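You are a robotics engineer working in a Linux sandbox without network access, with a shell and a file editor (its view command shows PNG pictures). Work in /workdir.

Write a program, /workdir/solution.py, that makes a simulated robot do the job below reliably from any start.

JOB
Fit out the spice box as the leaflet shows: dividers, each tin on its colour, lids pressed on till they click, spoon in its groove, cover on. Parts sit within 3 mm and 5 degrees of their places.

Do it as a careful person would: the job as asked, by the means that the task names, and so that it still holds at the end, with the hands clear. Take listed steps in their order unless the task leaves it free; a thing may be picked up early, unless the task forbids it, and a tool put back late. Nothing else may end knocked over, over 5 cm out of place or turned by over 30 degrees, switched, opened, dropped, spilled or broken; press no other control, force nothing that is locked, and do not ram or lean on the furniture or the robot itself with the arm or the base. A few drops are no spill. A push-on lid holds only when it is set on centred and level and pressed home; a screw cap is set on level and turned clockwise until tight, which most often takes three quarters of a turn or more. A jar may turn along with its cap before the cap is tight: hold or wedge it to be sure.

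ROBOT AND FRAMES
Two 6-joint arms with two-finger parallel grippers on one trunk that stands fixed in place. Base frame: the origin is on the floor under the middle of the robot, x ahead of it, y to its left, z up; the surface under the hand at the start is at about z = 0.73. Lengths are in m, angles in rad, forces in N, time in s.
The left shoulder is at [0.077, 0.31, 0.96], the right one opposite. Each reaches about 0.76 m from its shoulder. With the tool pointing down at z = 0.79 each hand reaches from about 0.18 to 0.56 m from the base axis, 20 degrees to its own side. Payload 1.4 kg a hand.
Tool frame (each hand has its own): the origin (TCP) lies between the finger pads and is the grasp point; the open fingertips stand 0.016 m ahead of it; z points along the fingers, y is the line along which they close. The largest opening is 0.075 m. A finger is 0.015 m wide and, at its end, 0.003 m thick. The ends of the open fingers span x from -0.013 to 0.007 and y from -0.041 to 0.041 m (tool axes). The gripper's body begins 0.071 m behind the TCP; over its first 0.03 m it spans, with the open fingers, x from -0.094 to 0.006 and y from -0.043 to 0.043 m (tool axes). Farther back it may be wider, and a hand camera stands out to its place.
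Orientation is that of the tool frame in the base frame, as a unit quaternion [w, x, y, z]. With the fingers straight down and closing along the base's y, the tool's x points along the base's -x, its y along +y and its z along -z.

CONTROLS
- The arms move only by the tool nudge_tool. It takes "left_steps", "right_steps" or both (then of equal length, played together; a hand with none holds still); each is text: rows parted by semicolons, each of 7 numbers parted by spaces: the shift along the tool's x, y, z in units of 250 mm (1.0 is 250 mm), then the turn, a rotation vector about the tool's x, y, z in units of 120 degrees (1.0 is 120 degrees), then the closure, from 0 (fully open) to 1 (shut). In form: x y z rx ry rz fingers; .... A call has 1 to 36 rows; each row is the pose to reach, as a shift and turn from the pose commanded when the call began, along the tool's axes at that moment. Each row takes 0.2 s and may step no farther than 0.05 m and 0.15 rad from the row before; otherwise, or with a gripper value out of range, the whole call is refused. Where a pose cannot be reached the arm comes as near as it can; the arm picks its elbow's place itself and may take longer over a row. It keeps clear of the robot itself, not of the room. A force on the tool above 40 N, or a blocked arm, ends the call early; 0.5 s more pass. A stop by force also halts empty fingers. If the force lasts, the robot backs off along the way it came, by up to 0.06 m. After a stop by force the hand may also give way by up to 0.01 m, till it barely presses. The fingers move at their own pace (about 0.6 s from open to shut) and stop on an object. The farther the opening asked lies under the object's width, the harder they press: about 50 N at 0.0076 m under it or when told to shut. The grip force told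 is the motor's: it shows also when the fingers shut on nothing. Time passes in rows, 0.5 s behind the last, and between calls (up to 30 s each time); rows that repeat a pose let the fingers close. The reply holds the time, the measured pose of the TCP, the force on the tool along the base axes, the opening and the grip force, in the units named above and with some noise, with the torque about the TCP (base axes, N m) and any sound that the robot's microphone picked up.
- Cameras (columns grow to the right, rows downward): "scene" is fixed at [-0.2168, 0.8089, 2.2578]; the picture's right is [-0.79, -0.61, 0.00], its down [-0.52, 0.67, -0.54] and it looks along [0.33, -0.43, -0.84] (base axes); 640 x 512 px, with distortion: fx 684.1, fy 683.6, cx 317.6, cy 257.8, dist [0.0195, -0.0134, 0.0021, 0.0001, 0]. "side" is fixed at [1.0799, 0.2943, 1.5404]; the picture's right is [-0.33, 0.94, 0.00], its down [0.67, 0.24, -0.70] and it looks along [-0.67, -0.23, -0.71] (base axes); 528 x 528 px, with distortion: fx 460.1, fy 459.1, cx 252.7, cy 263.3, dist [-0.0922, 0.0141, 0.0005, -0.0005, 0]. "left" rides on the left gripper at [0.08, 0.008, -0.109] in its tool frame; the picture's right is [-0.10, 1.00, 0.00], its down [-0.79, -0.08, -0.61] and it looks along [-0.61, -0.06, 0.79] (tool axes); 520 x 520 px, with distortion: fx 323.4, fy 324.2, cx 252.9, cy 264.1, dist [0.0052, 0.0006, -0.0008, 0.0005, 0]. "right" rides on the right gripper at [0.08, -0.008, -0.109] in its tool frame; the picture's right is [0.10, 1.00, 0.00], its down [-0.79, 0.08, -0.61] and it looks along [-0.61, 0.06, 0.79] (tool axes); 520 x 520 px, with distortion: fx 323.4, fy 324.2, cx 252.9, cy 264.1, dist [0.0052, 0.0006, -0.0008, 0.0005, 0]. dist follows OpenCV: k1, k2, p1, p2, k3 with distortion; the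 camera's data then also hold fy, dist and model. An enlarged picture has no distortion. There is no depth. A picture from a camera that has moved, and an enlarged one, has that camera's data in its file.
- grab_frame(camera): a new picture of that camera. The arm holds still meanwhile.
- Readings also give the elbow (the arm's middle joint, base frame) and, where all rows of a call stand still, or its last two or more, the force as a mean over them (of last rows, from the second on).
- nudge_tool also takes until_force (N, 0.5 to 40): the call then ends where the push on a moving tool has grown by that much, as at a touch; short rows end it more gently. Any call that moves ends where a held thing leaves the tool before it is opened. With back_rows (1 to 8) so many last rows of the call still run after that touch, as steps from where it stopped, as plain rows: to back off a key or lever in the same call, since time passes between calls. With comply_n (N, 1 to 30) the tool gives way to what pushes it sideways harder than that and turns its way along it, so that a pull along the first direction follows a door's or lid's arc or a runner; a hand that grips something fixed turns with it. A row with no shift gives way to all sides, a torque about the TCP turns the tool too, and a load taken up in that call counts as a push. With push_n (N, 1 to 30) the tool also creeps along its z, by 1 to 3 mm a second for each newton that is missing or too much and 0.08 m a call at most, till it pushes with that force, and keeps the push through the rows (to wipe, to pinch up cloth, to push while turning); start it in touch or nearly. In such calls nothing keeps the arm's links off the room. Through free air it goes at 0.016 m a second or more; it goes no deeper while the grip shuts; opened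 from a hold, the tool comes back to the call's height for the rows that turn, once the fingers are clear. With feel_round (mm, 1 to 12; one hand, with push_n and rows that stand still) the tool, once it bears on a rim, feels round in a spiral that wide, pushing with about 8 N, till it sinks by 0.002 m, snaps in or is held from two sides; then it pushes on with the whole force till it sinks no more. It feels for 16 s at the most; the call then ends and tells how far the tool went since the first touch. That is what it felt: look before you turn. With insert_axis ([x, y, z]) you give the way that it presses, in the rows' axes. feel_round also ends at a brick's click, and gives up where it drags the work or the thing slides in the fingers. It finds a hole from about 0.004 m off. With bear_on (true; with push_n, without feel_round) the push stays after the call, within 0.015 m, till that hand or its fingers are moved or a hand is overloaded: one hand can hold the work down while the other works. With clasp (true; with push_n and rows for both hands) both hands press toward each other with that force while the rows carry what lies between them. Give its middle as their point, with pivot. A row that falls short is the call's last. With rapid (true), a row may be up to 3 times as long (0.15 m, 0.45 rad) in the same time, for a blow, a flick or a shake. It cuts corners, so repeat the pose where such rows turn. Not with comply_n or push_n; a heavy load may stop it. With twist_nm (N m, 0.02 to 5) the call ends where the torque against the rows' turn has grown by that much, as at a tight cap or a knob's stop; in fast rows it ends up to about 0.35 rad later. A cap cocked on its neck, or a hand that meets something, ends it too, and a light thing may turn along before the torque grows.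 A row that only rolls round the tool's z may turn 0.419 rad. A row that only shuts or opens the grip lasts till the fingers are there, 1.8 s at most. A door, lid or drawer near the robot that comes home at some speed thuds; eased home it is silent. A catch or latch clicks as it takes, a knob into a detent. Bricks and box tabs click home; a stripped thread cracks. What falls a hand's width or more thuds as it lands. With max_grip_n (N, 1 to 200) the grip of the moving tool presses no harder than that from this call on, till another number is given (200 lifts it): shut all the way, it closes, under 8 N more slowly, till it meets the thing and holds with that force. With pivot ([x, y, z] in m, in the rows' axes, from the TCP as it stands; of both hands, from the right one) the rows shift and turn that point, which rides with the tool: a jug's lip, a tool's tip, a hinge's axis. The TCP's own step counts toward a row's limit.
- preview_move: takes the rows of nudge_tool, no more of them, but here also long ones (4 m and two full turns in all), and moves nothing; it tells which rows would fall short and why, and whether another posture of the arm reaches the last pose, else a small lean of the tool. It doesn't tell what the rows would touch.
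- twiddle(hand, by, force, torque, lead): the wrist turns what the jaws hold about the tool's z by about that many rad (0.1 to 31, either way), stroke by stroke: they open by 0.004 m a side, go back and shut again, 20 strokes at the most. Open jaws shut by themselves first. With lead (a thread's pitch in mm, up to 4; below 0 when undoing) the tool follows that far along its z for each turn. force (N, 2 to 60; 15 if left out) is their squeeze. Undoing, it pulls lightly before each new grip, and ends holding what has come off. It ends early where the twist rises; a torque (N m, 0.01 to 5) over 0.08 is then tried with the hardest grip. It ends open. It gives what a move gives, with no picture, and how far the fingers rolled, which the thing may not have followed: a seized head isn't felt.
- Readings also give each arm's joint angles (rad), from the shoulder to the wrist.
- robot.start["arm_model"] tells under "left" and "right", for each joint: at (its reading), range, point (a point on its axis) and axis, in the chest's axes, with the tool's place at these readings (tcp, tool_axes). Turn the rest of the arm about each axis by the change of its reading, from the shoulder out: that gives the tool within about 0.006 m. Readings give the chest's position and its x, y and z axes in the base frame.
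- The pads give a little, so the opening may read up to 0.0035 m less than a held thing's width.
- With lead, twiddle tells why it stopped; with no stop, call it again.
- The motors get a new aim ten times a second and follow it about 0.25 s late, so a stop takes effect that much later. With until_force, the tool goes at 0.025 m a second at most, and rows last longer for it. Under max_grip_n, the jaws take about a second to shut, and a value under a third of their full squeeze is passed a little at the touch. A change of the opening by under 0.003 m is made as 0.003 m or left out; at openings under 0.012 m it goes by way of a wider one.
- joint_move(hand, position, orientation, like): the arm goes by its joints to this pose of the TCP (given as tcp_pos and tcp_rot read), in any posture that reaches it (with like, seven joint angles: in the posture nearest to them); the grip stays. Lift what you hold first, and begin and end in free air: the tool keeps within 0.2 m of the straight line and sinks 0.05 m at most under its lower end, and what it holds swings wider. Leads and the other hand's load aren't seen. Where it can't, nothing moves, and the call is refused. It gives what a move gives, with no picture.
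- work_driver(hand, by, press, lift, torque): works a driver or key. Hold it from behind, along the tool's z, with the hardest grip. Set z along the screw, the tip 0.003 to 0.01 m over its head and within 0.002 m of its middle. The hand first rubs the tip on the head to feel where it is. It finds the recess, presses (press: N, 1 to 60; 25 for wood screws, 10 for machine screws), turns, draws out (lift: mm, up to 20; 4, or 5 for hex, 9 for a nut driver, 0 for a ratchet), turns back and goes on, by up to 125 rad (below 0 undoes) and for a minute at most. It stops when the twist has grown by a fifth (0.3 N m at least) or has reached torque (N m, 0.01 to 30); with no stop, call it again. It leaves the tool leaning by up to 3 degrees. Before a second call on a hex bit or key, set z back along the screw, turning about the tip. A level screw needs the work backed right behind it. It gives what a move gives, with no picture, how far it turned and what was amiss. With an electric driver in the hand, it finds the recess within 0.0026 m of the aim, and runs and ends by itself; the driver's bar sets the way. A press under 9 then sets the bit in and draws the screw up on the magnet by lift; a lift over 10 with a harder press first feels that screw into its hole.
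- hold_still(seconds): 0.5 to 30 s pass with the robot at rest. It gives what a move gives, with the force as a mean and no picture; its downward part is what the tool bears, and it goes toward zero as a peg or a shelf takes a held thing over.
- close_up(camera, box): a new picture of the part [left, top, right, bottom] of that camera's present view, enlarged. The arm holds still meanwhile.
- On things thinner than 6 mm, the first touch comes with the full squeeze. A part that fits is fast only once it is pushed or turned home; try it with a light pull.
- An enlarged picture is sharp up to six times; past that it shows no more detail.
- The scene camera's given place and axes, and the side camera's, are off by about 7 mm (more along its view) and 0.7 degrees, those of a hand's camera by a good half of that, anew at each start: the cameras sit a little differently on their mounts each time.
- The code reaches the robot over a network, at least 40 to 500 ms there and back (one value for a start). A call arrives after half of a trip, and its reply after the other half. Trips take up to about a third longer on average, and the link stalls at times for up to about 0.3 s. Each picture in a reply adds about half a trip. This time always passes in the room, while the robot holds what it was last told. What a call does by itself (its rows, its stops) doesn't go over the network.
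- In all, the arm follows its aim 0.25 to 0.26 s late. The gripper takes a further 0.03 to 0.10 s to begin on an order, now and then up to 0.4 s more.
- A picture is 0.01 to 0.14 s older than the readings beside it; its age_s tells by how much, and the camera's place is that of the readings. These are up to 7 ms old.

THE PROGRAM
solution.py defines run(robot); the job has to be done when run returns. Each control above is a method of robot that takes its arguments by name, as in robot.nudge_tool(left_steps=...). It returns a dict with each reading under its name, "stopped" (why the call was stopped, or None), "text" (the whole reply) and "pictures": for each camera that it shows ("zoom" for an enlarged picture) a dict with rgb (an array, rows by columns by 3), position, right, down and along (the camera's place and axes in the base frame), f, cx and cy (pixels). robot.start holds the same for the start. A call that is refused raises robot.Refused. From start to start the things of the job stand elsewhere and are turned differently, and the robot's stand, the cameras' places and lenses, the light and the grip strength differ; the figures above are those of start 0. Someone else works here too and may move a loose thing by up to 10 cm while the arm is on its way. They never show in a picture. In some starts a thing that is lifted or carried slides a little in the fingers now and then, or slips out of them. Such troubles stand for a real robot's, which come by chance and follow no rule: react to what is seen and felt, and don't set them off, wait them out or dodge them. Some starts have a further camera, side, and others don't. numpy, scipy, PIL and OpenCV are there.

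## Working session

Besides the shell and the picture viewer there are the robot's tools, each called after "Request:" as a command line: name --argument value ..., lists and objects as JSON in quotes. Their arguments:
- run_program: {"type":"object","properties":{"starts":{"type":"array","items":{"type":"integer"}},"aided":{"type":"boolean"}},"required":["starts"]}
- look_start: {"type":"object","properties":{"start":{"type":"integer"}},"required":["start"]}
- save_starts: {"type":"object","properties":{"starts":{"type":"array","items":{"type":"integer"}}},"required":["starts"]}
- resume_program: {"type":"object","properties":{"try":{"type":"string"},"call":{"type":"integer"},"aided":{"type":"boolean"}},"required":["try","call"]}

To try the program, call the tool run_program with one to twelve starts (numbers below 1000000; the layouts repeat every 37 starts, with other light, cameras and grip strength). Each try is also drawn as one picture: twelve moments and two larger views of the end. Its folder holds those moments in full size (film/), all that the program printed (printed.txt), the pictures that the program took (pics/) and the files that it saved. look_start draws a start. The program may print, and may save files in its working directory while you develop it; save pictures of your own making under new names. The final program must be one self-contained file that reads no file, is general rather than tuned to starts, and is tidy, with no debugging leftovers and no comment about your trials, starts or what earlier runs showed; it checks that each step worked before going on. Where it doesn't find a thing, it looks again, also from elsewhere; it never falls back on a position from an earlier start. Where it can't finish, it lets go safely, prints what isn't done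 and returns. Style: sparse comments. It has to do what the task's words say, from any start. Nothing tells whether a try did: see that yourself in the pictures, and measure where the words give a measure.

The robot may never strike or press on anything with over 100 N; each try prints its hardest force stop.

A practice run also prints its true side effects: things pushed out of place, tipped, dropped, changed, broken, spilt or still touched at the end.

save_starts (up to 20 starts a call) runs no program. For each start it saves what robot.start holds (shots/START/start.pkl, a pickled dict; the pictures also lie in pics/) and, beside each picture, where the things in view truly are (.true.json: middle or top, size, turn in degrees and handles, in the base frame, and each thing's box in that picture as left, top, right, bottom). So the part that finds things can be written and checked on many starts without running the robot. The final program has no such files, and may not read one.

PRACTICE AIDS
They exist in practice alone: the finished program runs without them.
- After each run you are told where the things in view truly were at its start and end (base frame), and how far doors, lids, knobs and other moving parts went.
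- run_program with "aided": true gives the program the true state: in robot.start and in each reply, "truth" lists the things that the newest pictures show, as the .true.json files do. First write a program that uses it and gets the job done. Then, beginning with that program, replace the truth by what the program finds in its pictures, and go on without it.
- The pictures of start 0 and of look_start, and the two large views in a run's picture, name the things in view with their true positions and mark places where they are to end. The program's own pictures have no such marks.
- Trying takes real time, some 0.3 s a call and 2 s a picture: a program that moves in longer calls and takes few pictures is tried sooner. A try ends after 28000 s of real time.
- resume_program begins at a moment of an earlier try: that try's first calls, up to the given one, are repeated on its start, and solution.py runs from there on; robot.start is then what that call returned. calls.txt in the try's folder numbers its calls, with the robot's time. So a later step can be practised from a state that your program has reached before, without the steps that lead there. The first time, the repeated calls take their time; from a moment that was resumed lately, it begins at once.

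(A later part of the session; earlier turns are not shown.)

```bash
cd /workdir; cat src/things.py src/find.py src/plan0.py src/main.py
```

```text
from find import *  #dev

RESTING = [0.02, 0.02, 0.002, 0.004, 0.004, 0.3]


def turns(count, period=2 * np.pi):
    return np.arange(count) * period / count


# For each kind of thing that is not round: the turns at which to seek its pattern, and the poses that look alike in it.
SWEEPS = {"box": (turns(60), [np.eye(4)]),
          "rack": (turns(24, np.pi), [flat(0, y, 0, yaw) for y in (0, 0.034, -0.034) for yaw in turns(2)]),
          "spoon": (turns(90), [flat(0, 0, 0, yaw) for yaw in turns(2)]),
          "cover": (turns(24, np.pi), [flat(0, 0, 0, yaw) for yaw in turns(2, np.pi)])}
INSET = {"box": 0.02, "rack": 0.02, "cover": 0.02, "spoon": 0.0025}


class Thing:
    """Something on the table, with its pose T while that is known, and its seat in the box if it has one."""

    def __init__(self, kind, shape, pattern=None, radius=0.024, symmetry=24, seat=None, name=None):
        self.kind, self.name, self.shape, self.pattern = kind, name or kind, shape, pattern
        self.radius, self.symmetry, self.seat = radius, turns(symmetry), seat
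        self.T = self.last = self.tin = None
        self.done, self.fast, self.tries, self.riders = False, False, 0, {}

    def put(self, T):
        self.T = T
        for rider, seat in self.riders.items():
            rider.put(None if T is None else T @ seat)

    def stand(self, T):
        """T without the tilt that the thing would not keep in a grip."""
        return upright(T, self.kind == "spoon")

    def carry(self, rider, T):
        self.riders[rider] = inv(self.T) @ T
        rider.put(T)

    def load(self):
        """This thing and all that it carries."""
        return [self] + [t for rider in self.riders for t in rider.load()]

    def outline(self):
        def parts(thing, T):
            return [(thing.shape, T)] + [p for rider, seat in thing.riders.items() for p in parts(rider, T @ seat)]
        return Group(parts(self, np.eye(4)))


class World:
    """The things, where they stand, and the room that they leave."""

    def __init__(self):
        self.box = Thing("box", box_shape(), FRAME_PATTERN, 0.1, 1)
        self.rack = Thing("rack", rack_shape(), RACK_PATTERN, 0.055, 1)
        self.leaflet = Thing("leaflet", leaflet_shape(), LEAFLET_PATTERN, 0.2, 1)
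        self.dividers = [Thing("divider", divider_shape(0.09, (-0.03, 0.03)), None, 0.09, 2, flat(0, 0), "long divider")]
        self.dividers += [Thing("divider", divider_shape(0.06), None, 0.06, 2, flat(x, 0, 0, np.pi / 2), "short divider")
                          for x in (0.03, -0.03)]
        self.tins = [Thing("tin", tin_shape(colour), tin_pattern(colour), seat=flat(*at), name=f"{colour} tin")
                     for colour, at in SPOTS.items()]
        for tin, colour in zip(self.tins, SPOTS):
            tin.colour = colour
        self.lids = [Thing("lid", lid_shape(), LID_PATTERN) for _ in SPOTS]
        self.spoon = Thing("spoon", spoon_shape(), SPOON_PATTERN, 0.054, 1, flat(0, -0.079, 0.02))
        self.cover = Thing("cover", cover_shape(), COVER_PATTERN, 0.13, 2, flat(0, -0.0182, 0.02))
        self.rack.riders = {d: flat(0, y, 0.006) for d, y in zip(self.dividers, (0.034, 0, -0.034))}
        self.parts = [*self.dividers, *self.tins, *self.lids, self.spoon, self.cover]
        self.things = [self.box, self.leaflet, self.rack, *self.parts]
        self.wall, self.mishaps = AREA[2], []

    def todo(self):
        return [t for t in self.parts if not t.done]

    def take(self, thing):
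        for t in self.things:
            t.riders.pop(thing, None)
        thing.put(None)

    def lose(self, thing):
        if thing.T is not None:
            thing.last = thing.T[:3, 3]
        self.take(thing)

    def stow(self, thing, T):
        """Note that a thing stands at T in the box; a lid that is fast has taken its tin along."""
        if thing.fast:
            self.box.carry(thing.tin, T @ flat(0, 0, -NECK))
        (thing.tin or self.box).carry(thing, T)

    def offset(self, thing):
        return inv(self.box.T @ thing.seat) @ thing.T

    def placed(self, thing):
        """Whether a thing stands near enough to its seat; slots and the rim centre what is down in them."""
        X = self.offset(thing)
        turned = len(thing.symmetry) < 3 and abs(wrap(yaw_of(X), 2 * np.pi / len(thing.symmetry))) > 0.065
        near = 0.004 if thing.kind in ("divider", "cover") else min(0.0019 + 0.0001 * thing.tries, 0.0025)
        return not turned and np.hypot(*X[:2, 3]) < near

    def misgiving(self, T):
        """What speaks against a pose of the tool that is like one at which something went wrong."""
        cost = 0.0
        for bad in self.mishaps:
            X = inv(bad) @ T
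            tips = (np.sum(X[:3, 3] ** 2) + 0.02 ** 2 * (1 - X[1, 1] ** 2)) / 0.013 ** 2
            cost += 0.5 * np.exp(-tips) * (1 + np.exp(-(3 - np.trace(X[:3, :3])) / 0.2 ** 2))
        return cost

    def others(self, *these):
        return [t for t in self.things if t.T is not None and t not in these]

    def scene(self, *without):
        return [(t.shape, t.T) for t in self.others(self.leaflet, *without)]

    def around(self, thing, T):
        """Shapes and poses of what may hide a thing at T."""
        return [(t.shape, t.T) for t in self.others(self.leaflet, thing.tin, *thing.load())
                if np.linalg.norm(t.T[:2, 3] - T[:2, 3]) < t.radius + thing.radius + 0.1]

    def distance(self, P, things):
        gap = np.full(len(P), 1.0)
        for t in things:
            near = np.linalg.norm(P[:, :2] - t.T[:2, 3], axis=1) < 1.5 * t.radius + 0.09
            if near.any():
                gap[near] = np.minimum(gap[near], t.shape.distance(apply(inv(t.T), P[near])))
        return gap

    def clearance(self, P, room, *ignored):
        """The least gap between points, less the room that each wants, and anything around."""
        fixed = np.minimum(P[:, 1] - self.wall - 0.01, P[:, 2] - TABLE + 0.006)
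        return float(np.min(np.minimum(fixed, self.distance(P, self.others(*ignored))) - room))

    def headroom(self, T):
        """The gap between a hand at T, with what it may hold, and the leaflet or the wall."""
        P = apply(T, np.vstack([hand_points(0.075)[0][::3], lattice((-0.025,) * 3, (0.025, 0.025, 0.04), 0.03)]))
        leaflet = [] if self.leaflet.T is None else [self.leaflet]
        return float(min(self.distance(P, leaflet).min(), P[:, 1].min() - self.wall))

    def best_views(self, thing, T, views, count):
        def worth(view):
            P = apply(T, thing.shape.rows[::4, 0])
            seen = view.clear(view.project(P)) & (apply(inv(view.T), P)[:, 2] > 0.03)
            return seen.mean() ** 2 * unit(view.T[:3, 3] - T[:3, 3])[2] / np.linalg.norm(view.T[:3, 3] - T[:3, 3])
        return [v for v in sorted(views, key=worth, reverse=True)[:count] if worth(v) > 0.05]

    def fit(self, thing, T, view, within=0.012, turn=0.08):
        """Fit a thing that stands on the table to one view."""
        sigma = np.array(RESTING)
        if len(thing.symmetry) > 2:
            sigma[5], turn = 0.001, 0
        if thing is self.spoon and within > 0.015:
            sigma[2:5] = 0.005, 0.1, 0.15
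        return Fit([view], thing.outline(), T, sigma, self.around(thing, T), [within, within, 0, 0, 0, turn])

    def locate(self, thing, plan):
        """Find a thing in the plan's views; returns how sure that is, or 0 where it is not found."""
        solid = self.others(thing, self.spoon, *self.dividers)

        def taken(xy):
            P = np.column_stack([xy, np.full(len(xy), TABLE + 0.005)])
            return (self.distance(P, solid) < INSET.get(thing.kind, 0.012)) | (xy[:, 1] < self.wall)

        yaws, doubts = SWEEPS.get(thing.kind, ([0.0], [np.eye(4)]))
        sure, places = 0.0, plan.seek(thing.pattern, yaws, 3, taken=taken)
        for score, x, y, yaw in places:
            for doubt in doubts if score > max(0.42, 0.8 * places[0][0]) else ():
                T = flat(x, y, TABLE + FLOOR * (thing is self.box), yaw) @ doubt
                fits = [self.fit(thing, T, view, 0.018, 0.12) for view in self.best_views(thing, T, plan.views, 2)]
                fits = [f for f in fits if f.count > 12]
                if fits and score * np.mean([f.support for f in fits]) > sure:
                    sure, best = score * np.mean([f.support for f in fits]), max(fits, key=lambda f: f.support * f.count ** 0.5)
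        thing.sure = sure  #dev
        if sure < 0.2:
            return 0.0
        again = self.fit(thing, thing.stand(best.T), best.traces[0].view, 0.018, 0.04)
        thing.put(thing.stand(max(best, again, key=lambda f: f.support).T))
        return sure

    def find_room(self, views):
        """Find the leaflet, and the wall where the table ends on the right."""
        plan = Plan(views, (*AREA[:1], 0.95, -0.7, 0.6), 0.008, 0.25)
        _, x, y, yaw = plan.seek(LEAFLET_PATTERN, np.linspace(-0.6, 0.6, 31))[0]
        self.leaflet.put(flat(x, y, TABLE, yaw))
        rows = (plan.xy[:, 0, 0] > 0.3) & (plan.xy[:, 0, 0] < 0.7)
        wood = np.percentile(plan.layer("table", 0.0)[rows], 70, axis=0) > 0.5
        self.wall = plan.xy[0, np.argmax(wood), 1]
from shapes import *  #dev

AREA = (0.12, 0.86, -0.52, 0.62)


def patch(x0, x1, y0, y1, step):
    return lattice((x0, y0), (x1, y1), step)


def disc(r1, step, r0=0.0):
    P = patch(-r1, r1, -r1, r1, step)
    return P[(np.hypot(*P.T) <= r1 * 1.01) & (np.hypot(*P.T) >= r0)]


class Plan:
    """Views laid onto level planes and averaged, where patterns of materials can be sought."""

    def __init__(self, views, area=AREA, cell=0.004, edge=0.19):
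        self.views, self.cell, self.edge = views, cell, int(edge / cell) + 1
        xs, ys = (np.arange(a - self.edge * cell, b + self.edge * cell, cell) for a, b in (area[:2], area[2:]))
        self.xy = np.stack(np.meshgrid(xs, ys, indexing="ij"), -1)
        self.planes, self.layers = {}, {}

    def plane(self, view, height, radius=0):
        """The cells that a view sees at this height, their pixels and their weights."""
        P = np.insert(self.xy.reshape(-1, 2), 2, TABLE + height, 1)
        level = unit(view.T[:3, 3] - P) * [1, 1, 0]
        X = apply(inv(view.T), P + radius * unit(level))
        uv = view.pixels(X)
        cells = np.flatnonzero(view.clear(uv) & (X[:, 2] > 0.03))
        weight = np.clip(0.4 / np.linalg.norm(X[cells], axis=1), 0, 1) ** 2
        if radius:
            weight *= np.clip(3 * np.linalg.norm(level[cells], axis=1) - 0.6, 0, 1)
        return cells.astype(np.int32), (np.rint(uv[cells]) @ [1, view.w]).astype(np.int32), weight.astype(np.float32)

    def layer(self, material, z):
        """How like the material things look at height z; at (z, r), on the near side of an upright drum."""
        if z not in self.planes:
            self.planes[z] = [self.plane(view, *np.atleast_1d(z)) for view in self.views]
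        if (material, z) not in self.layers:
            total, seen = (np.full(self.xy.size // 2, prior, np.float32) for prior in (0.015, 0.05))
            for view, (cells, pixels, weight) in zip(self.views, self.planes[z]):
                total[cells] += weight * likeness(view, material, pixels)
                seen[cells] += weight
            self.layers[material, z] = (total / seen).reshape(self.xy.shape[:2])
        return self.layers[material, z]

    def scores(self, pattern, yaw=0.0):
        b, (n, m) = self.edge, self.xy.shape[:2]
        score = np.ones((n - 2 * b, m - 2 * b), np.float32)
        for material, z, points, weight in pattern:
            layer, total = self.layer(material, z), np.zeros_like(score)
            for i, j in np.rint(points @ rot(UP * yaw)[:2, :2].T / self.cell).astype(int):
                total += layer[b + i:n - b + i, b + j:m - b + j]
            score *= (total / len(points) * 0.95 + 0.05) ** weight
        return score

    def bare(self):
        """The places where the table shows nothing but its wood."""
        return self.xy[self.layer("bare", 0.0) > 0.55]

    def seek(self, pattern, yaws=(0.0,), count=1, apart=0.04, taken=None):
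        """The best places for a pattern, as (score, x, y, yaw); taken(xy) tells which are ruled out."""
        stack = np.array([self.scores(pattern, yaw) for yaw in yaws])
        best, turn, found = stack.max(0), stack.argmax(0), []
        xy = self.xy[self.edge:-self.edge, self.edge:-self.edge]
        if taken:
            best[taken(xy.reshape(-1, 2)).reshape(best.shape)] = -9
        for _ in range(count):
            at = np.unravel_index(np.argmax(best), best.shape)
            found.append((float(best[at]), *xy[at], yaws[turn[at]]))
            best[np.linalg.norm(xy - xy[at], axis=2) < apart] = -9
        return found


def bars(half, ys, step=0.008):
    return np.vstack([patch(-half, half, y, y, step) for y in ys])


def border(x, y, step):
    return np.vstack([bars(x, (-y, y), step), bars(y, (-x, x), step)[:, ::-1]])


BOX_PATTERN = ([(colour, FLOOR, disc(0.014, 0.014) + at, 0.08) for colour, at in SPOTS.items()]
               + [("felt", 0.028, bars(0.05, (-0.085, -0.073), 0.012), 0.25),
                  ("brown", 0.034, border(0.093, 0.0815, 0.015) - [0, 0.0185], 0.27)])
FRAME_PATTERN = [("felt", 0.028, bars(0.05, (-0.085, -0.073), 0.012), 0.35),
                 ("brown", 0.034, border(0.093, 0.0815, 0.015) - [0, 0.0185], 0.4),
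                 ("table", 0.03, border(0.125, 0.113, 0.03) - [0, 0.0185], 0.25)]
LID_PATTERN = [("steel", 0.008, disc(0.02, 0.004, 0.014), 0.5), ("knob", 0.018, disc(0.004, 0.004), 0.3),
               ("table", 0.008, disc(0.04, 0.008, 0.033), 0.2)]
RACK_PATTERN = [("brown", 0.008, bars(0.048, [-0.017]), 0.25), ("brown", 0.008, bars(0.048, [0.017]), 0.25),
                ("table", 0.028, bars(0.048, (-0.034, 0, 0.034)), 0.2), ("table", 0.008, border(0.072, 0.068, 0.016), 0.3)]
COVER_PATTERN = [("brown", 0.051, border(0.094, 0.082, 0.024), 0.4), ("brass", 0.064, disc(0.006, 0.004), 0.3),
                 ("table", 0.051, border(0.108, 0.098, 0.024), 0.3)]
SPOON_PATTERN = [("steel", 0.008, patch(-0.048, 0.02, 0, 0, 0.004), 0.3), ("steel", 0.008, disc(0.007, 0.004) + [0.038, 0], 0.3),
                 ("table", 0.008, patch(-0.048, 0.016, 0.014, 0.014, 0.008), 0.2),
                 ("table", 0.008, patch(-0.048, 0.016, -0.014, -0.014, 0.008), 0.2)]
LEAFLET_PATTERN = [("paper", 0.012, patch(0.007, 0.007, -0.2, 0.2, 0.016), 0.3),
                   ("paper", 0.05, np.array([[0.029, y] for y in (-0.195, -0.17, -0.03, 0.025, 0.17, 0.195)]), 0.3),
                   ("table", 0.0, patch(-0.008, -0.008, -0.2, 0.2, 0.016), 0.2),
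                   ("table", 0.012, np.array([[x, y] for x in (0, 0.016) for y in (-0.23, 0.23)]), 0.2)]


def tin_pattern(colour):
    return [(FILLINGS[colour], 0.035, disc(0.012, 0.004), 0.4), (colour, (0.019, 0.0237), disc(0.004, 0.004), 0.4),
            ("table", 0.035, disc(0.048, 0.008, 0.04), 0.2)]
from arm import *  #dev

SURVEY = {"left": [(0.3, 0.1, 0.2), (0.3, 0.1, -0.15), (-0.4, -0.3, -0.15), (-0.4, -0.3, 0.3), (-0.9, -0.8, 0.1)],
          "right": [(0.2, -0.25, 0.3), (0.2, -0.1, -0.15), (0.8, 0.5, -0.15), (0.8, 0.3, 0.3), (0.8, 0.8, 0.25)]}
PARK = {"left": (0.27, 0.43, 1.0), "right": (0.29, -0.31, 1.0)}
WATCH = {"left": [(0.29, 0.47, 1.05), (0.53, 0.5, 1.05)], "right": [(0.28, -0.28, 1.05), (0.53, -0.26, 1.05)]}
SEARCH = [(0.33, 0.42), (0.52, 0.42), (0.3, 0.15), (0.5, 0.15), (0.3, -0.08), (0.55, -0.08), (0.3, -0.3), (0.58, -0.3)]


def survey_pose(arm, bearing, yaw, lean):
    r = 0.29 + 0.2 * lean
    return frame(np.r_[arm.chain.base + r * np.array([np.cos(bearing), np.sin(bearing)]), 0.97], pointing(yaw, lean))


def park_pose(arm):
    return frame(PARK[arm.name], pointing(0, 0.1))


def watch_pose(arm, eye, point):
    way = point - eye
    R = pointing(np.arctan2(way[1], way[0]), np.arctan2(np.hypot(*way[:2]), -way[2]) - 0.32)
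    return frame(eye - R @ arm.mount[:3, 3], R)


def gazing(arm, point, R, distance, row=130):
    """The tool's pose with these axes from which its camera has the point in the given row."""
    ray = R @ arm.mount[:3, :3] @ unit([0, (row - 264) / 324, 1])
    return frame(point - distance * ray - R @ arm.mount[:3, 3], R)


def calibration_poses(arm, centre, count):
    """Poses that see the box and together tell the most about the arm's errors."""
    rng = np.random.default_rng(0)
    bearing = np.arctan2(*(centre[:2] - arm.chain.base)[::-1])
    poses = []
    for yaw, lean, side, distance in rng.uniform([-1.7, -0.25, -0.5, 0.25], [1.7, 0.55, 0.5, 0.36], (1500, 4)):
        T = gazing(arm, centre, pointing(bearing + yaw, lean) @ rot([side, 0, 0]), distance)
        steep = (T @ arm.mount)[2, 3] - centre[2] > 0.72 * distance
        if steep and T[2, 3] > TABLE + 0.14 and 0.27 < T[0, 3] < centre[0] + 0.02 and arm.reaches(T, 0.12):
            poses.append(T)
    rows = [arm.sensitivity(T)[1] * ERROR_SPREAD / np.repeat([0.0007, 0.002], 3)[:, None] for T in poses[:120]]
    info, chosen = np.eye(len(ERROR_SPREAD)), []
    for _ in range(count):
        best = int(np.argmax([np.linalg.slogdet(info + J.T @ J)[1] for J in rows]))
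        J = rows.pop(best)
        info += J.T @ J
        chosen.append(poses.pop(best))
    return sorted(chosen, key=lambda T: arm.chain.joints(T)[5])
from job import *  #dev


def run(robot):
    job = Job(robot)
    try:
        job.survey()
        job.work()
    except Exception as trouble:
        print(f"Stopped: {trouble}.")
    finally:
        job.leave()
    left = [thing.name for thing in job.world.todo()]
    print("Not done: " + ", ".join(left) + "." if left else "The spice box is fitted out and covered.")
```

```bash
cd /workdir; cat src/arm.py src/grasps.py
```

```text
from kin import *  #dev
from shapes import *  #dev

OPEN = 0.075
ROW = np.array([0.25] * 3 + [np.radians(120)] * 3)
MASSES = np.array([0, 1.4, 0.98, 0.46, 0.35, 0.7])
# Errors of an arm: six joint zeros, the give of four joints under load, and the place and tilt of its foot.
ERROR_MEAN = np.r_[np.radians([0, 0.26, -0.77, 0.3, 0, 0, 0.05, 0.13, 0.54, 1]), 0.002, -0.001, -0.0027, 0, -0.0145]
ERROR_SPREAD = np.r_[np.radians([0.5, 0.25, 0.3, 2.5, 2, 2.5, 0.02, 0.07, 0.1, 0.2]), 0.012, 0.004, 0.002, 0.004, 0.006]
# How far each joint may rest from its aim, held by friction.
PLAY = np.radians([0.15, 0.25, 0.3, 0.48, 0.5, 0.53])

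# The plate that carries the arms.
PLATE = np.array([[-0.3, -0.46, 0.79], [0.15, 0.46, 0.86]])
PLATE_POINTS = lattice(*PLATE, 0.02)
# How far each joint gives under a torque, per N m.
GIVE = np.radians([0.15, 0.22, 0.32, 6.0, 6.4, 5.7])


class Trouble(Exception):
    pass


class Missing(Trouble):
    def __init__(self, thing):
        super().__init__(f"the {thing.name} is not where it was")
        self.thing = thing


def raised(T, height):
    return frame(UP * height) @ T


class Link:
    """The robot, with its latest readings."""

    def __init__(self, robot):
        self.robot, self.last, self.sounds, self.unsure = robot, robot.start, "", set()

    def call(self, control, **arguments):
        try:
            reply = getattr(self.robot, control)(**arguments)
        except self.robot.Refused as refusal:
            raise Trouble(f"{control} was refused: {refusal}")
        if "left_tcp_pos" in reply:
            self.last = reply
        self.sounds += str(reply.get("heard") or "")
        return reply


class Arm:
    """One arm. Poses are true poses of the TCP unless they are called told."""

    def __init__(self, link, name):
        self.link, self.name = link, name
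        self.chain = Chain(link.last, name)
        self.mount = MOUNT[name]
        self.errors = ERROR_MEAN.copy()
        self.aim = self.told()
        self.lens, self.skew, self.holding = None, np.eye(4), 0
        self.closure = float(np.clip(1 - self.reading("opening") / OPEN, 0, 1))

    def reading(self, what):
        return self.link.last[f"{self.name}_{what}"]

    def told(self):
        return frame(self.reading("tcp_pos"), from_quat(self.reading("tcp_rot")))

    def sensitivity(self, told):
        """The tool's shift and turn, in base axes, for each of the arm's errors."""
        q = self.chain.joints(told)
        P, A, T = self.chain.axes(q)
        centres = np.array([P[0], (P[1] + P[2]) / 2, (P[2] + P[3]) / 2, (P[3] + P[4]) / 2, P[5],
                            apply(T, [-0.03, 0, -0.11])])
        torque = [A[i] @ np.cross(MASSES[i:] @ (centres[i:] - P[i]), -9.81 * UP) for i in range(1, 5)]
        J = np.vstack([np.cross(A, T[:3, 3] - P).T, A.T])
        tilt = np.vstack([np.cross(np.eye(3)[:2], T[:3, 3] - P[0]).T, np.eye(3)[:, :2]])
        return q, np.hstack([J, J[:, 1:5] * torque, np.eye(6)[:, :3], tilt]), np.array(torque)

    def true(self, told):
        q, _, torque = self.sensitivity(told)
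        e, foot = self.errors, frame(self.chain.point[0])
        bent = q + e[:6] + np.r_[0, e[6:10] * torque, 0]
        mounting = self.skew @ foot @ twist(np.r_[e[10:], 0]) @ inv(foot)
        return mounting @ self.chain.fk(bent) @ inv(self.chain.fk(q)) @ told

    def order(self, T):
        told = T
        for _ in range(3):
            told = told @ inv(self.true(told)) @ T
        return told

    def pose(self):
        return self.true(self.told())

    def posture(self, T):
        foot = frame(self.chain.point[0])
        return self.chain.joints(foot @ inv(foot @ twist(np.r_[self.errors[10:], 0])) @ T)

    def slack(self, T):
        q = self.posture(T)
        return min(self.chain.slack(q - self.errors[:6]), self.chain.slack(q) + 0.05)

    def span(self, T):
        """How far T is from the shoulder, seen from above."""
        return float(np.linalg.norm(T[:2, 3] - self.chain.base))

    def reaches(self, T, margin=0.06):
        return self.slack(T) > margin

    def berth(self, T, P):
        """The gap that the motors reckon between these points of the hand and the robot's plate or shoulder."""
        if T[0, 3] > 0.32:
            return 0.05
        P = apply(self.chain.fk(self.posture(T) - self.errors[:6]), P)
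        shoulder = np.maximum(np.linalg.norm(P[:, :2] - self.chain.base, axis=1) - 0.045, PLATE[1, 2] - P[:, 2])
        return float(np.minimum(np.maximum(PLATE[0] - P, P - PLATE[1]).max(1), shoulder).min())

    def within_reach(self, T):
        """T, drawn in toward the shoulder or pushed out as far as it takes to reach it."""
        out = np.r_[unit(T[:2, 3] - self.chain.base), 0]
        for shift in np.r_[0, np.outer(np.arange(0.005, 0.2, 0.005), [-1, 1]).ravel()]:
            if self.reaches(frame(out * shift) @ T):
                return frame(out * shift) @ T
        return None

    def nearest(self, T):
        T = self.within_reach(T)
        if T is None:
            raise Trouble(f"a pose is out of the {self.name} arm's reach")
        return T

    def route(self, A, B, step=0.035):
        """Poses from A to B that turn about the vertical as far as they can, so that a load stays upright."""
        w, _, _, z = to_quat(B[:3, :3] @ A[:3, :3].T)
        turn = wrap(2 * np.arctan2(z, w))
        for turn in (turn, turn - 2 * np.pi * np.sign(turn)):
            rest = rotvec(A[:3, :3].T @ rot(-UP * turn) @ B[:3, :3])
            n = int(max(np.linalg.norm(B[:3, 3] - A[:3, 3]) / step, (abs(turn) + np.linalg.norm(rest)) / 0.13)) + 1
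            path = [frame(A[:3, 3] + (B[:3, 3] - A[:3, 3]) * s, rot(UP * turn * s) @ A[:3, :3] @ rot(rest * s))
                    for s in np.arange(1, n) / n]
            path = [T if self.reaches(T, 0.02) else self.within_reach(T) for T in path]
            if all(T is not None for T in path):
                return path + [B]
        raise Trouble(f"the {self.name} arm finds no way")

    def send(self, aims):
        """Play told poses as rows."""
        rows = [self.aim]
        for T in aims:
            d = untwist(inv(rows[-1]) @ T)
            n = int(max(np.linalg.norm(d[:3]) / 0.045, np.linalg.norm(d[3:]) / 0.145)) + 1
            rows += [rows[-1] @ twist(d * k / n) for k in range(1, n + 1)]
        for first in range(1, len(rows), 36):
            part = rows[first:first + 36]
            text = "; ".join(" ".join(f"{v:.5f}" for v in [*untwist(inv(self.aim) @ T) / ROW, self.closure])
                             for T in part)
            reply = self.link.call("nudge_tool", **{f"{self.name}_steps": text})
            self.aim, short = part[-1], reply["stopped"] or "out of reach" in reply["text"]
            if short:
                __import__("devkit").note("SHORT", reply["text"].split("\n")[0][:200])  #dev
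                self.aim = self.told()
                self.link.unsure |= {"left", "right"} if reply["stopped"] else {self.name}
            if self.reading("opening") < self.holding:
                raise Trouble(f"the {self.name} hand has lost its hold")
            if reply["stopped"]:
                raise Trouble(reply["stopped"])
            if short:
                return

    def follow(self, path):
        self.send([self.order(T) for T in path])

    def move(self, T, step=0.035, rest=2):
        self.follow(self.route(self.true(self.aim), T, step) + [T] * rest)

    def sync(self):
        """In free air, give the aim anew where a stop or a push has left it unknown."""
        astray = np.abs(self.chain.joints(self.aim) - np.array(self.reading("joint angles"))[JOINTS]) / PLAY
        if self.name in self.link.unsure or astray.max() > 5:
            __import__("devkit").note("  sync", self.name, self.name in self.link.unsure, astray)  #dev
            with contextlib.suppress(Trouble):
                self.link.call("joint_move", hand=self.name, position=self.aim[:3, 3].tolist(),
                               orientation=to_quat(self.aim[:3, :3]), like=self.reading("joint angles"))
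                self.link.unsure.discard(self.name)

    def shaken(self, aims, sizes):
        """Told poses with every joint swung to and fro by so many times its play."""
        swing = PLAY * [1, 0.6, -0.6, 1, 1, 1]
        return [self.chain.fk(self.chain.joints(T) + swing * size * (-1) ** (k // 2))
                for k, (T, size) in enumerate(zip(aims, sizes))]

    def wrist_turns(self, point, shift, yaw=0.0):
        """Turns of the three wrist joints that shift a point of the tool sideways and turn it about the vertical."""
        J = self.chain.jacobian(self.chain.joints(self.aim))
        J[:3] += np.cross(J[3:].T, self.aim[:3, :3] @ point).T
        return np.r_[0, 0, 0, np.linalg.solve(J[[0, 1, 5], 3:], np.r_[shift[:2], yaw])]

    def wiggle(self, aims, point, axes, sizes):
        """Go through told poses while the wrist sways a point along two level axes and about the vertical."""
        k = np.arange(1, len(aims) + 1)
        turns = np.array([self.wrist_turns(point, axes[:3, 0]), self.wrist_turns(point, axes[:3, 1]),
                          self.wrist_turns(point, 0 * UP, 1)])
        waves = np.sin(2 * np.pi * np.outer(k, [1 / 4.3, 1 / 8, 1 / 5.5])) * sizes @ turns
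        fade = np.minimum((len(aims) - k) / 6, 1)
        self.send([self.chain.fk(self.chain.joints(T) + w * f) for T, w, f in zip(aims, waves, fade)])

    def line(self, shift, step):
        n = int(np.linalg.norm(shift) / step) + 1
        return [frame(shift * k / n) @ self.aim for k in range(1, n + 1)]

    def slide(self, shift, step=0.004):
        self.send(self.line(np.asarray(shift, float), step))

    def lag(self, T):
        """T, moved out by as much as the hand trails inward on its way down."""
        return frame(0.0016 * np.r_[unit(T[:2, 3] - self.chain.base), 0]) @ T

    def descend(self, T, height):
        """Come down on T from this height, with the joints freed of their friction and their lag made up for."""
        top = self.nearest(raised(T, height))
        path = [self.order(P) for P in self.route(self.true(self.aim), top, 0.015)]
        path += self.shaken([path[-1]] * 9, np.linspace(2.5, 0, 9))
        self.send(path + [self.order(self.lag(P)) for P in self.route(top, T, 0.005)])

    def trim(self, T, point=(0, 0, 0), level=0.0007, upright=np.inf, tries=6):
        """Bring a point of the tool to where T has it: sideways by the light wrist joints, in height by the shoulder."""
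        last = np.zeros(6)
        for attempt in range(tries + 1):
            now = self.pose()
            miss = np.r_[apply(T, point) - apply(now, point), rotvec(T[:3, :3] @ now[:3, :3].T)[2]]
            high = abs(miss[2]) > upright
            if attempt == tries or (np.hypot(*miss[:2]) < level and abs(miss[3]) < 6 * level and not high):
                return miss
            q, aim = np.array(self.reading("joint angles"))[JOINTS], self.chain.joints(self.aim)
            J = self.chain.jacobian(q)
            J[:3] += np.cross(J[3:].T, now[:3, :3] @ point).T
            rows, joints = ([0, 1, 2, 3], [1, 3, 4, 5]) if high else ([0, 1, 3], [3, 4, 5])
            turn = np.zeros(6)
            turn[joints] = np.clip(np.linalg.solve(J[[0, 1, 2, 5]][np.ix_(rows, joints)], miss[rows]), -0.03, 0.03)
            way = np.sign(turn) * (np.abs(turn) > 0.001)
            ahead = np.where(way == last, np.clip(way * (aim - q), 0.8 * PLAY, 2 * PLAY), 0.8 * PLAY)
            goal, last = np.where(way != 0, q + turn + way * ahead, aim), np.where(way != 0, way, last)
            self.send([self.chain.fk(aim + (goal - aim) * s) for s in (0.6, 1)])

    def pressing(self, aim, point, force):
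        """The aim that makes a point of the tool, at rest under this aim, press straight down with this force."""
        q = self.chain.joints(aim)
        J = self.chain.jacobian(q)
        return self.chain.fk(q - GIVE * force * (J[2] + np.cross(J[3:].T, aim[:3, :3] @ point)[:, 2]))

    def grip(self, opening):
        self.closure = float(np.clip(1 - opening / OPEN, 0, 1))
        self.send([self.aim] * 2)

    def look(self, box=None):
        if box is None:
            view = self.lens = View(self.link.call("grab_frame", camera=self.name)["pictures"][self.name])
        else:
            view = View(self.link.call("close_up", camera=self.name, box=box)["pictures"]["zoom"])
        view.arm, view.opening = self, self.reading("opening")
        self.place(view)
        return view

    def zoom(self, P):
        """An enlarged picture of the points P."""
        uv = self.lens.pixels(apply(inv(self.pose() @ self.mount), P))
        half = np.clip(np.ptp(uv, axis=0).max() / 2 + 4, 44, 250)
        centre = np.clip((uv.min(0) + uv.max(0)) / 2, half, self.lens.w - half)
        return self.look([int(v) for v in (*(centre - half), *(centre + half))])

    def place(self, view):
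        """Give a view its true pose and mark what the gripper and the plate hide."""
        view.tool = self.true(view.told @ inv(MOUNT[self.name]))
        view.T = view.tool @ self.mount
        view.blocked[:] = 0
        for part in gripper_parts(view.opening):
            view.block(apply(view.tool, part), 0.02)
        view.block(PLATE_POINTS, 0.02)
from arm import *  #dev
from things import *  #dev
from plan0 import *  #dev

LEANS = np.radians(np.arange(-30, 56, 5))
TIP = np.array([0, 0, 0.0157])


class Grasp:
    """The tool's pose in a thing's frame, with the thing's width there and the opening to come with."""

    def __init__(self, T, width=0.0, wide=0.0, cost=0.0):
        self.T, self.width, self.wide, self.loose, self.cost = T, width, wide, min(width + 0.008, wide), cost
        self.lean = np.arccos(-T[2, 2])


def pinch(x, foot, yaw, lean, width, wide, cost=0.0):
    """A grasp at x along the thing, with the fingertips' lowest corner at the height foot."""
    R = pointing(yaw, lean)
    height = foot + 0.0052 * np.cos(lean) + 0.0055 * abs(np.sin(lean))
    cost += 4 * lean ** 2 + 30 * max(abs(lean) - 0.45, 0) ** 2
    return Grasp(frame([x, 0, height] - R @ [0, 0, 0.0105], R), width, wide, cost)


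def grasps_for(thing):
    if thing.kind == "divider":
        best = 0.072 - thing.radius
        return [pinch(x, 0.004, 0, lean, 0.005, 0.019, 25 * abs(x - best) + 4 * lean ** 2) for lean in LEANS[2:-4]
                for x in best + np.arange(-0.05, 0.021, 0.01) if abs(x) < 0.7 * thing.radius]
    if thing.kind == "tin":
        return [pinch(0, 0.0305, 0, lean, 0.047, 0.066) for lean in LEANS]
    if thing.kind == "lid":
        return [pinch(0, 0.0112, 0, lean, 0.0143, 0.032) for lean in LEANS]
    if thing.kind == "spoon":
        ways = [*itertools.product(np.arange(-0.035, 0.02, 0.01), turns(2), LEANS[:-3]), (-0.046, 0, 0.7), (-0.046, 0, 0.8)]
        return [pinch(x, 0, yaw, lean, 0.006, 0.02, 20 * abs(x - 0.005)) for x, yaw, lean in ways]
    return [pinch(0, 0.0555, yaw, lean, 0.0224, 0.045, 4 * lean ** 2) for yaw in turns(18) for lean in LEANS[3:-4]]


def strokes(arm, thing):
    """Ways to draw a thing nearer: the first pose of what draws it, its shifts from there, and the cost.

    The shut fingers draw the box from behind its near wall.
    The spoon rakes a lid in by its knob, which it holds in the hollow between bowl and handle.
    """
    out = np.r_[unit(thing.T[:2, 3] - arm.chain.base), 0]
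    bearing, found = np.arctan2(out[1], out[0]), []
    if thing.kind == "box":
        inner = -thing.T[:2, :2].T @ out[:2]
        point = apply(thing.T, np.r_[inner * np.min([0.073, 0.043] / np.abs(inner)), 0.014])
        for lean, length in itertools.product((0.2, 0.3, 0.4), (0.05, 0.035)):
            R = pointing(bearing, lean)
            found.append((frame(point - R @ TIP, R), np.outer([0.25, 0.5, 0.75, 1], -length * out), lean - 40 * length))
        return found
    ways = (1, -1), (0, 0.15, -0.15, 0.35, -0.35), (0, 0.07), (0.075, 0.055, 0.035), (0.015, 0.02, 0.024)
    for side, skew, pitch, length, along in itertools.product(*ways):
        knob = flat(*thing.T[:3, 3] + UP * 0.012, bearing + skew)
        legs = (np.outer([0, 0.2, 0.5, 0.75, 1], [-length, side * length, 0]) + [0, side * 0.012, 0]) @ knob[:3, :3].T
        S = knob @ frame(R=rot([0, -pitch, 0])) @ flat(-along, -side * 0.018)
        found.append((S, legs, 30 * arm.span(frame(legs[-1]) @ thing.T) + 150 * along - 22.2))
    return found


def stroke_effort(world, arm, thing, T, legs):
    """What speaks against a stroke of the hand from T, and against the thing's way before it."""
    (P, room), others = hand_points(0.0), world.others(thing, world.spoon)
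    outline = apply(thing.T, thing.shape.rows[::3, 0]) * [1, 1, 0] + UP * (TABLE + 0.002)
    cost = strain(arm, T, 0.02) + strain(arm, frame(legs[-1]) @ T, 0.02) + world.misgiving(T)
    for way in (legs[-1], legs[-3], np.zeros(3)) if np.isfinite(cost) else ():
        gap = world.clearance(apply(frame(way) @ T, P), room, thing, world.spoon)
        free = min(world.distance(outline + way, others).min(), (outline + way)[:, 1].min() - world.wall - 0.01)
        if gap < 0.002 or way.any() and free < 0.002:
            return np.inf
        cost += 50 * (max(0.008 - gap, 0) + max(0.008 - free, 0))
    return cost


def best_stroke(world, arm, thing, hold):
    """The cost, the tool's first pose and the shifts of the best stroke; hold is the tool's pose in what draws."""
    best = np.inf, None, None
    for S, legs, cost in sorted(strokes(arm, thing), key=lambda stroke: stroke[2]):
        if cost < best[0]:
            best = min(best, (cost + stroke_effort(world, arm, thing, S @ hold, legs), S @ hold, legs), key=lambda b: b[0])
    return best


def lookouts(world, arm, point):
    """Two poses from which an arm sees this point of the table from different sides."""
    bearing, found = np.arctan2(*(point[:2] - arm.chain.base)[::-1]), []
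    for side in (0.45, -0.45):
        poses = [gazing(arm, point, pointing(bearing + side * share, lean), 0.33)
                 for lean in sorted(np.arange(-0.4, 0.8, 0.1), key=abs) for share in (1, 0.4)]
        found += [T for T in poses if T[2, 3] > TABLE + 0.14 and T[0, 3] > 0.22 and world.headroom(T) > 0.03
                  and strain(arm, T, 0) < 0.5][:1]
    return found


def strain(arm, T, care):
    """What speaks against the posture that holds the tool at T; infinite where it is out of reach."""
    idle = PARK["right" if arm.name == "left" else "left"]
    if np.linalg.norm(apply(T, [[0, 0, 0], [0.08, 0, -0.11], [0, 0, -0.2]])[:, :2] - idle[:2], axis=1).min() < 0.2:
        return np.inf
    slack = arm.slack(T)
    if slack > 0.05:
        slack = min(slack, arm.slack(raised(T, 0.03)) + 0.02)
    if slack < 0.05:
        return np.inf
    q = arm.posture(T)
    bend = 2 * np.arccos(min(np.cos(arm.chain.bend(q) / 2) + 0.012, 0.997))
    return 30 * max(0.2 - slack, 0) ** 2 + 0.05 * q[5] ** 2 + care * (1 / np.sin(min(bend, np.pi / 2)) - 1) ** 2


def efforts(world, arm, thing, grasps, T, placing, before=None):
    """For each grasp of a thing at T: the least cost, and the pose in which the hand then has the thing.

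    Grasps that failed `before` are passed over. Near the robot, a flat thing may be rolled a little in taking it.
    """
    rolls = (0, -0.08, 0.08, -0.16, 0.16) if thing.kind in ("divider", "spoon") and T[0, 3] < 0.3 and not placing else (0,)
    stances = [(20 * roll ** 2, thing.stand(T) @ frame(R=rot(UP * yaw) @ rot([roll, 0, 0])))
               for yaw in thing.symmetry for roll in rolls]
    found = [(np.inf, None)] * len(grasps)
    for k, grasp in enumerate(grasps):
        if before and before[k][1] is None:
            continue
        P, room = hand_points(grasp.loose if placing else grasp.wide)
        best = found[k]
        for cost, S in sorted(((c + strain(arm, S @ grasp.T, 2.0 if placing else 0.4), S) for c, S in stances),
                              key=lambda s: s[0]):
            if cost >= best[0]:
                break
            gap, berth = world.clearance(apply(S @ grasp.T, P), room, thing), arm.berth(S @ grasp.T, P)
            if gap > 0.001 and berth > -0.005:
                cost += 150 * max(0.005 - gap, 0) + 120 * max(0.018 - berth, 0) + world.misgiving(S @ grasp.T)
                best = min(best, (cost, S), key=lambda b: b[0])
        found[k] = best
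    return found


class Trip:
    """The cheapest way for one arm to bring a thing from one pose to another, given the efforts at both."""

    def __init__(self, arm, thing, grasps, picks, places, care=1.0):
        costs = [care * g.cost + a[0] + b[0] for g, a, b in zip(grasps, picks, places)]
        k = int(np.argmin(costs))
        self.arm, self.thing, self.cost, self.grasp = arm, thing, costs[k], grasps[k]
        self.source, self.target = picks[k][1], places[k][1]
        self.final, self.inside, self.errand, self.faults = False, False, None, 0

    def goal(self, height=0.0, offset=np.eye(4)):
        """The tool's pose that holds the thing so high over its seat."""
        return raised(self.box.T @ self.seat @ offset @ inv(self.held), height)
```

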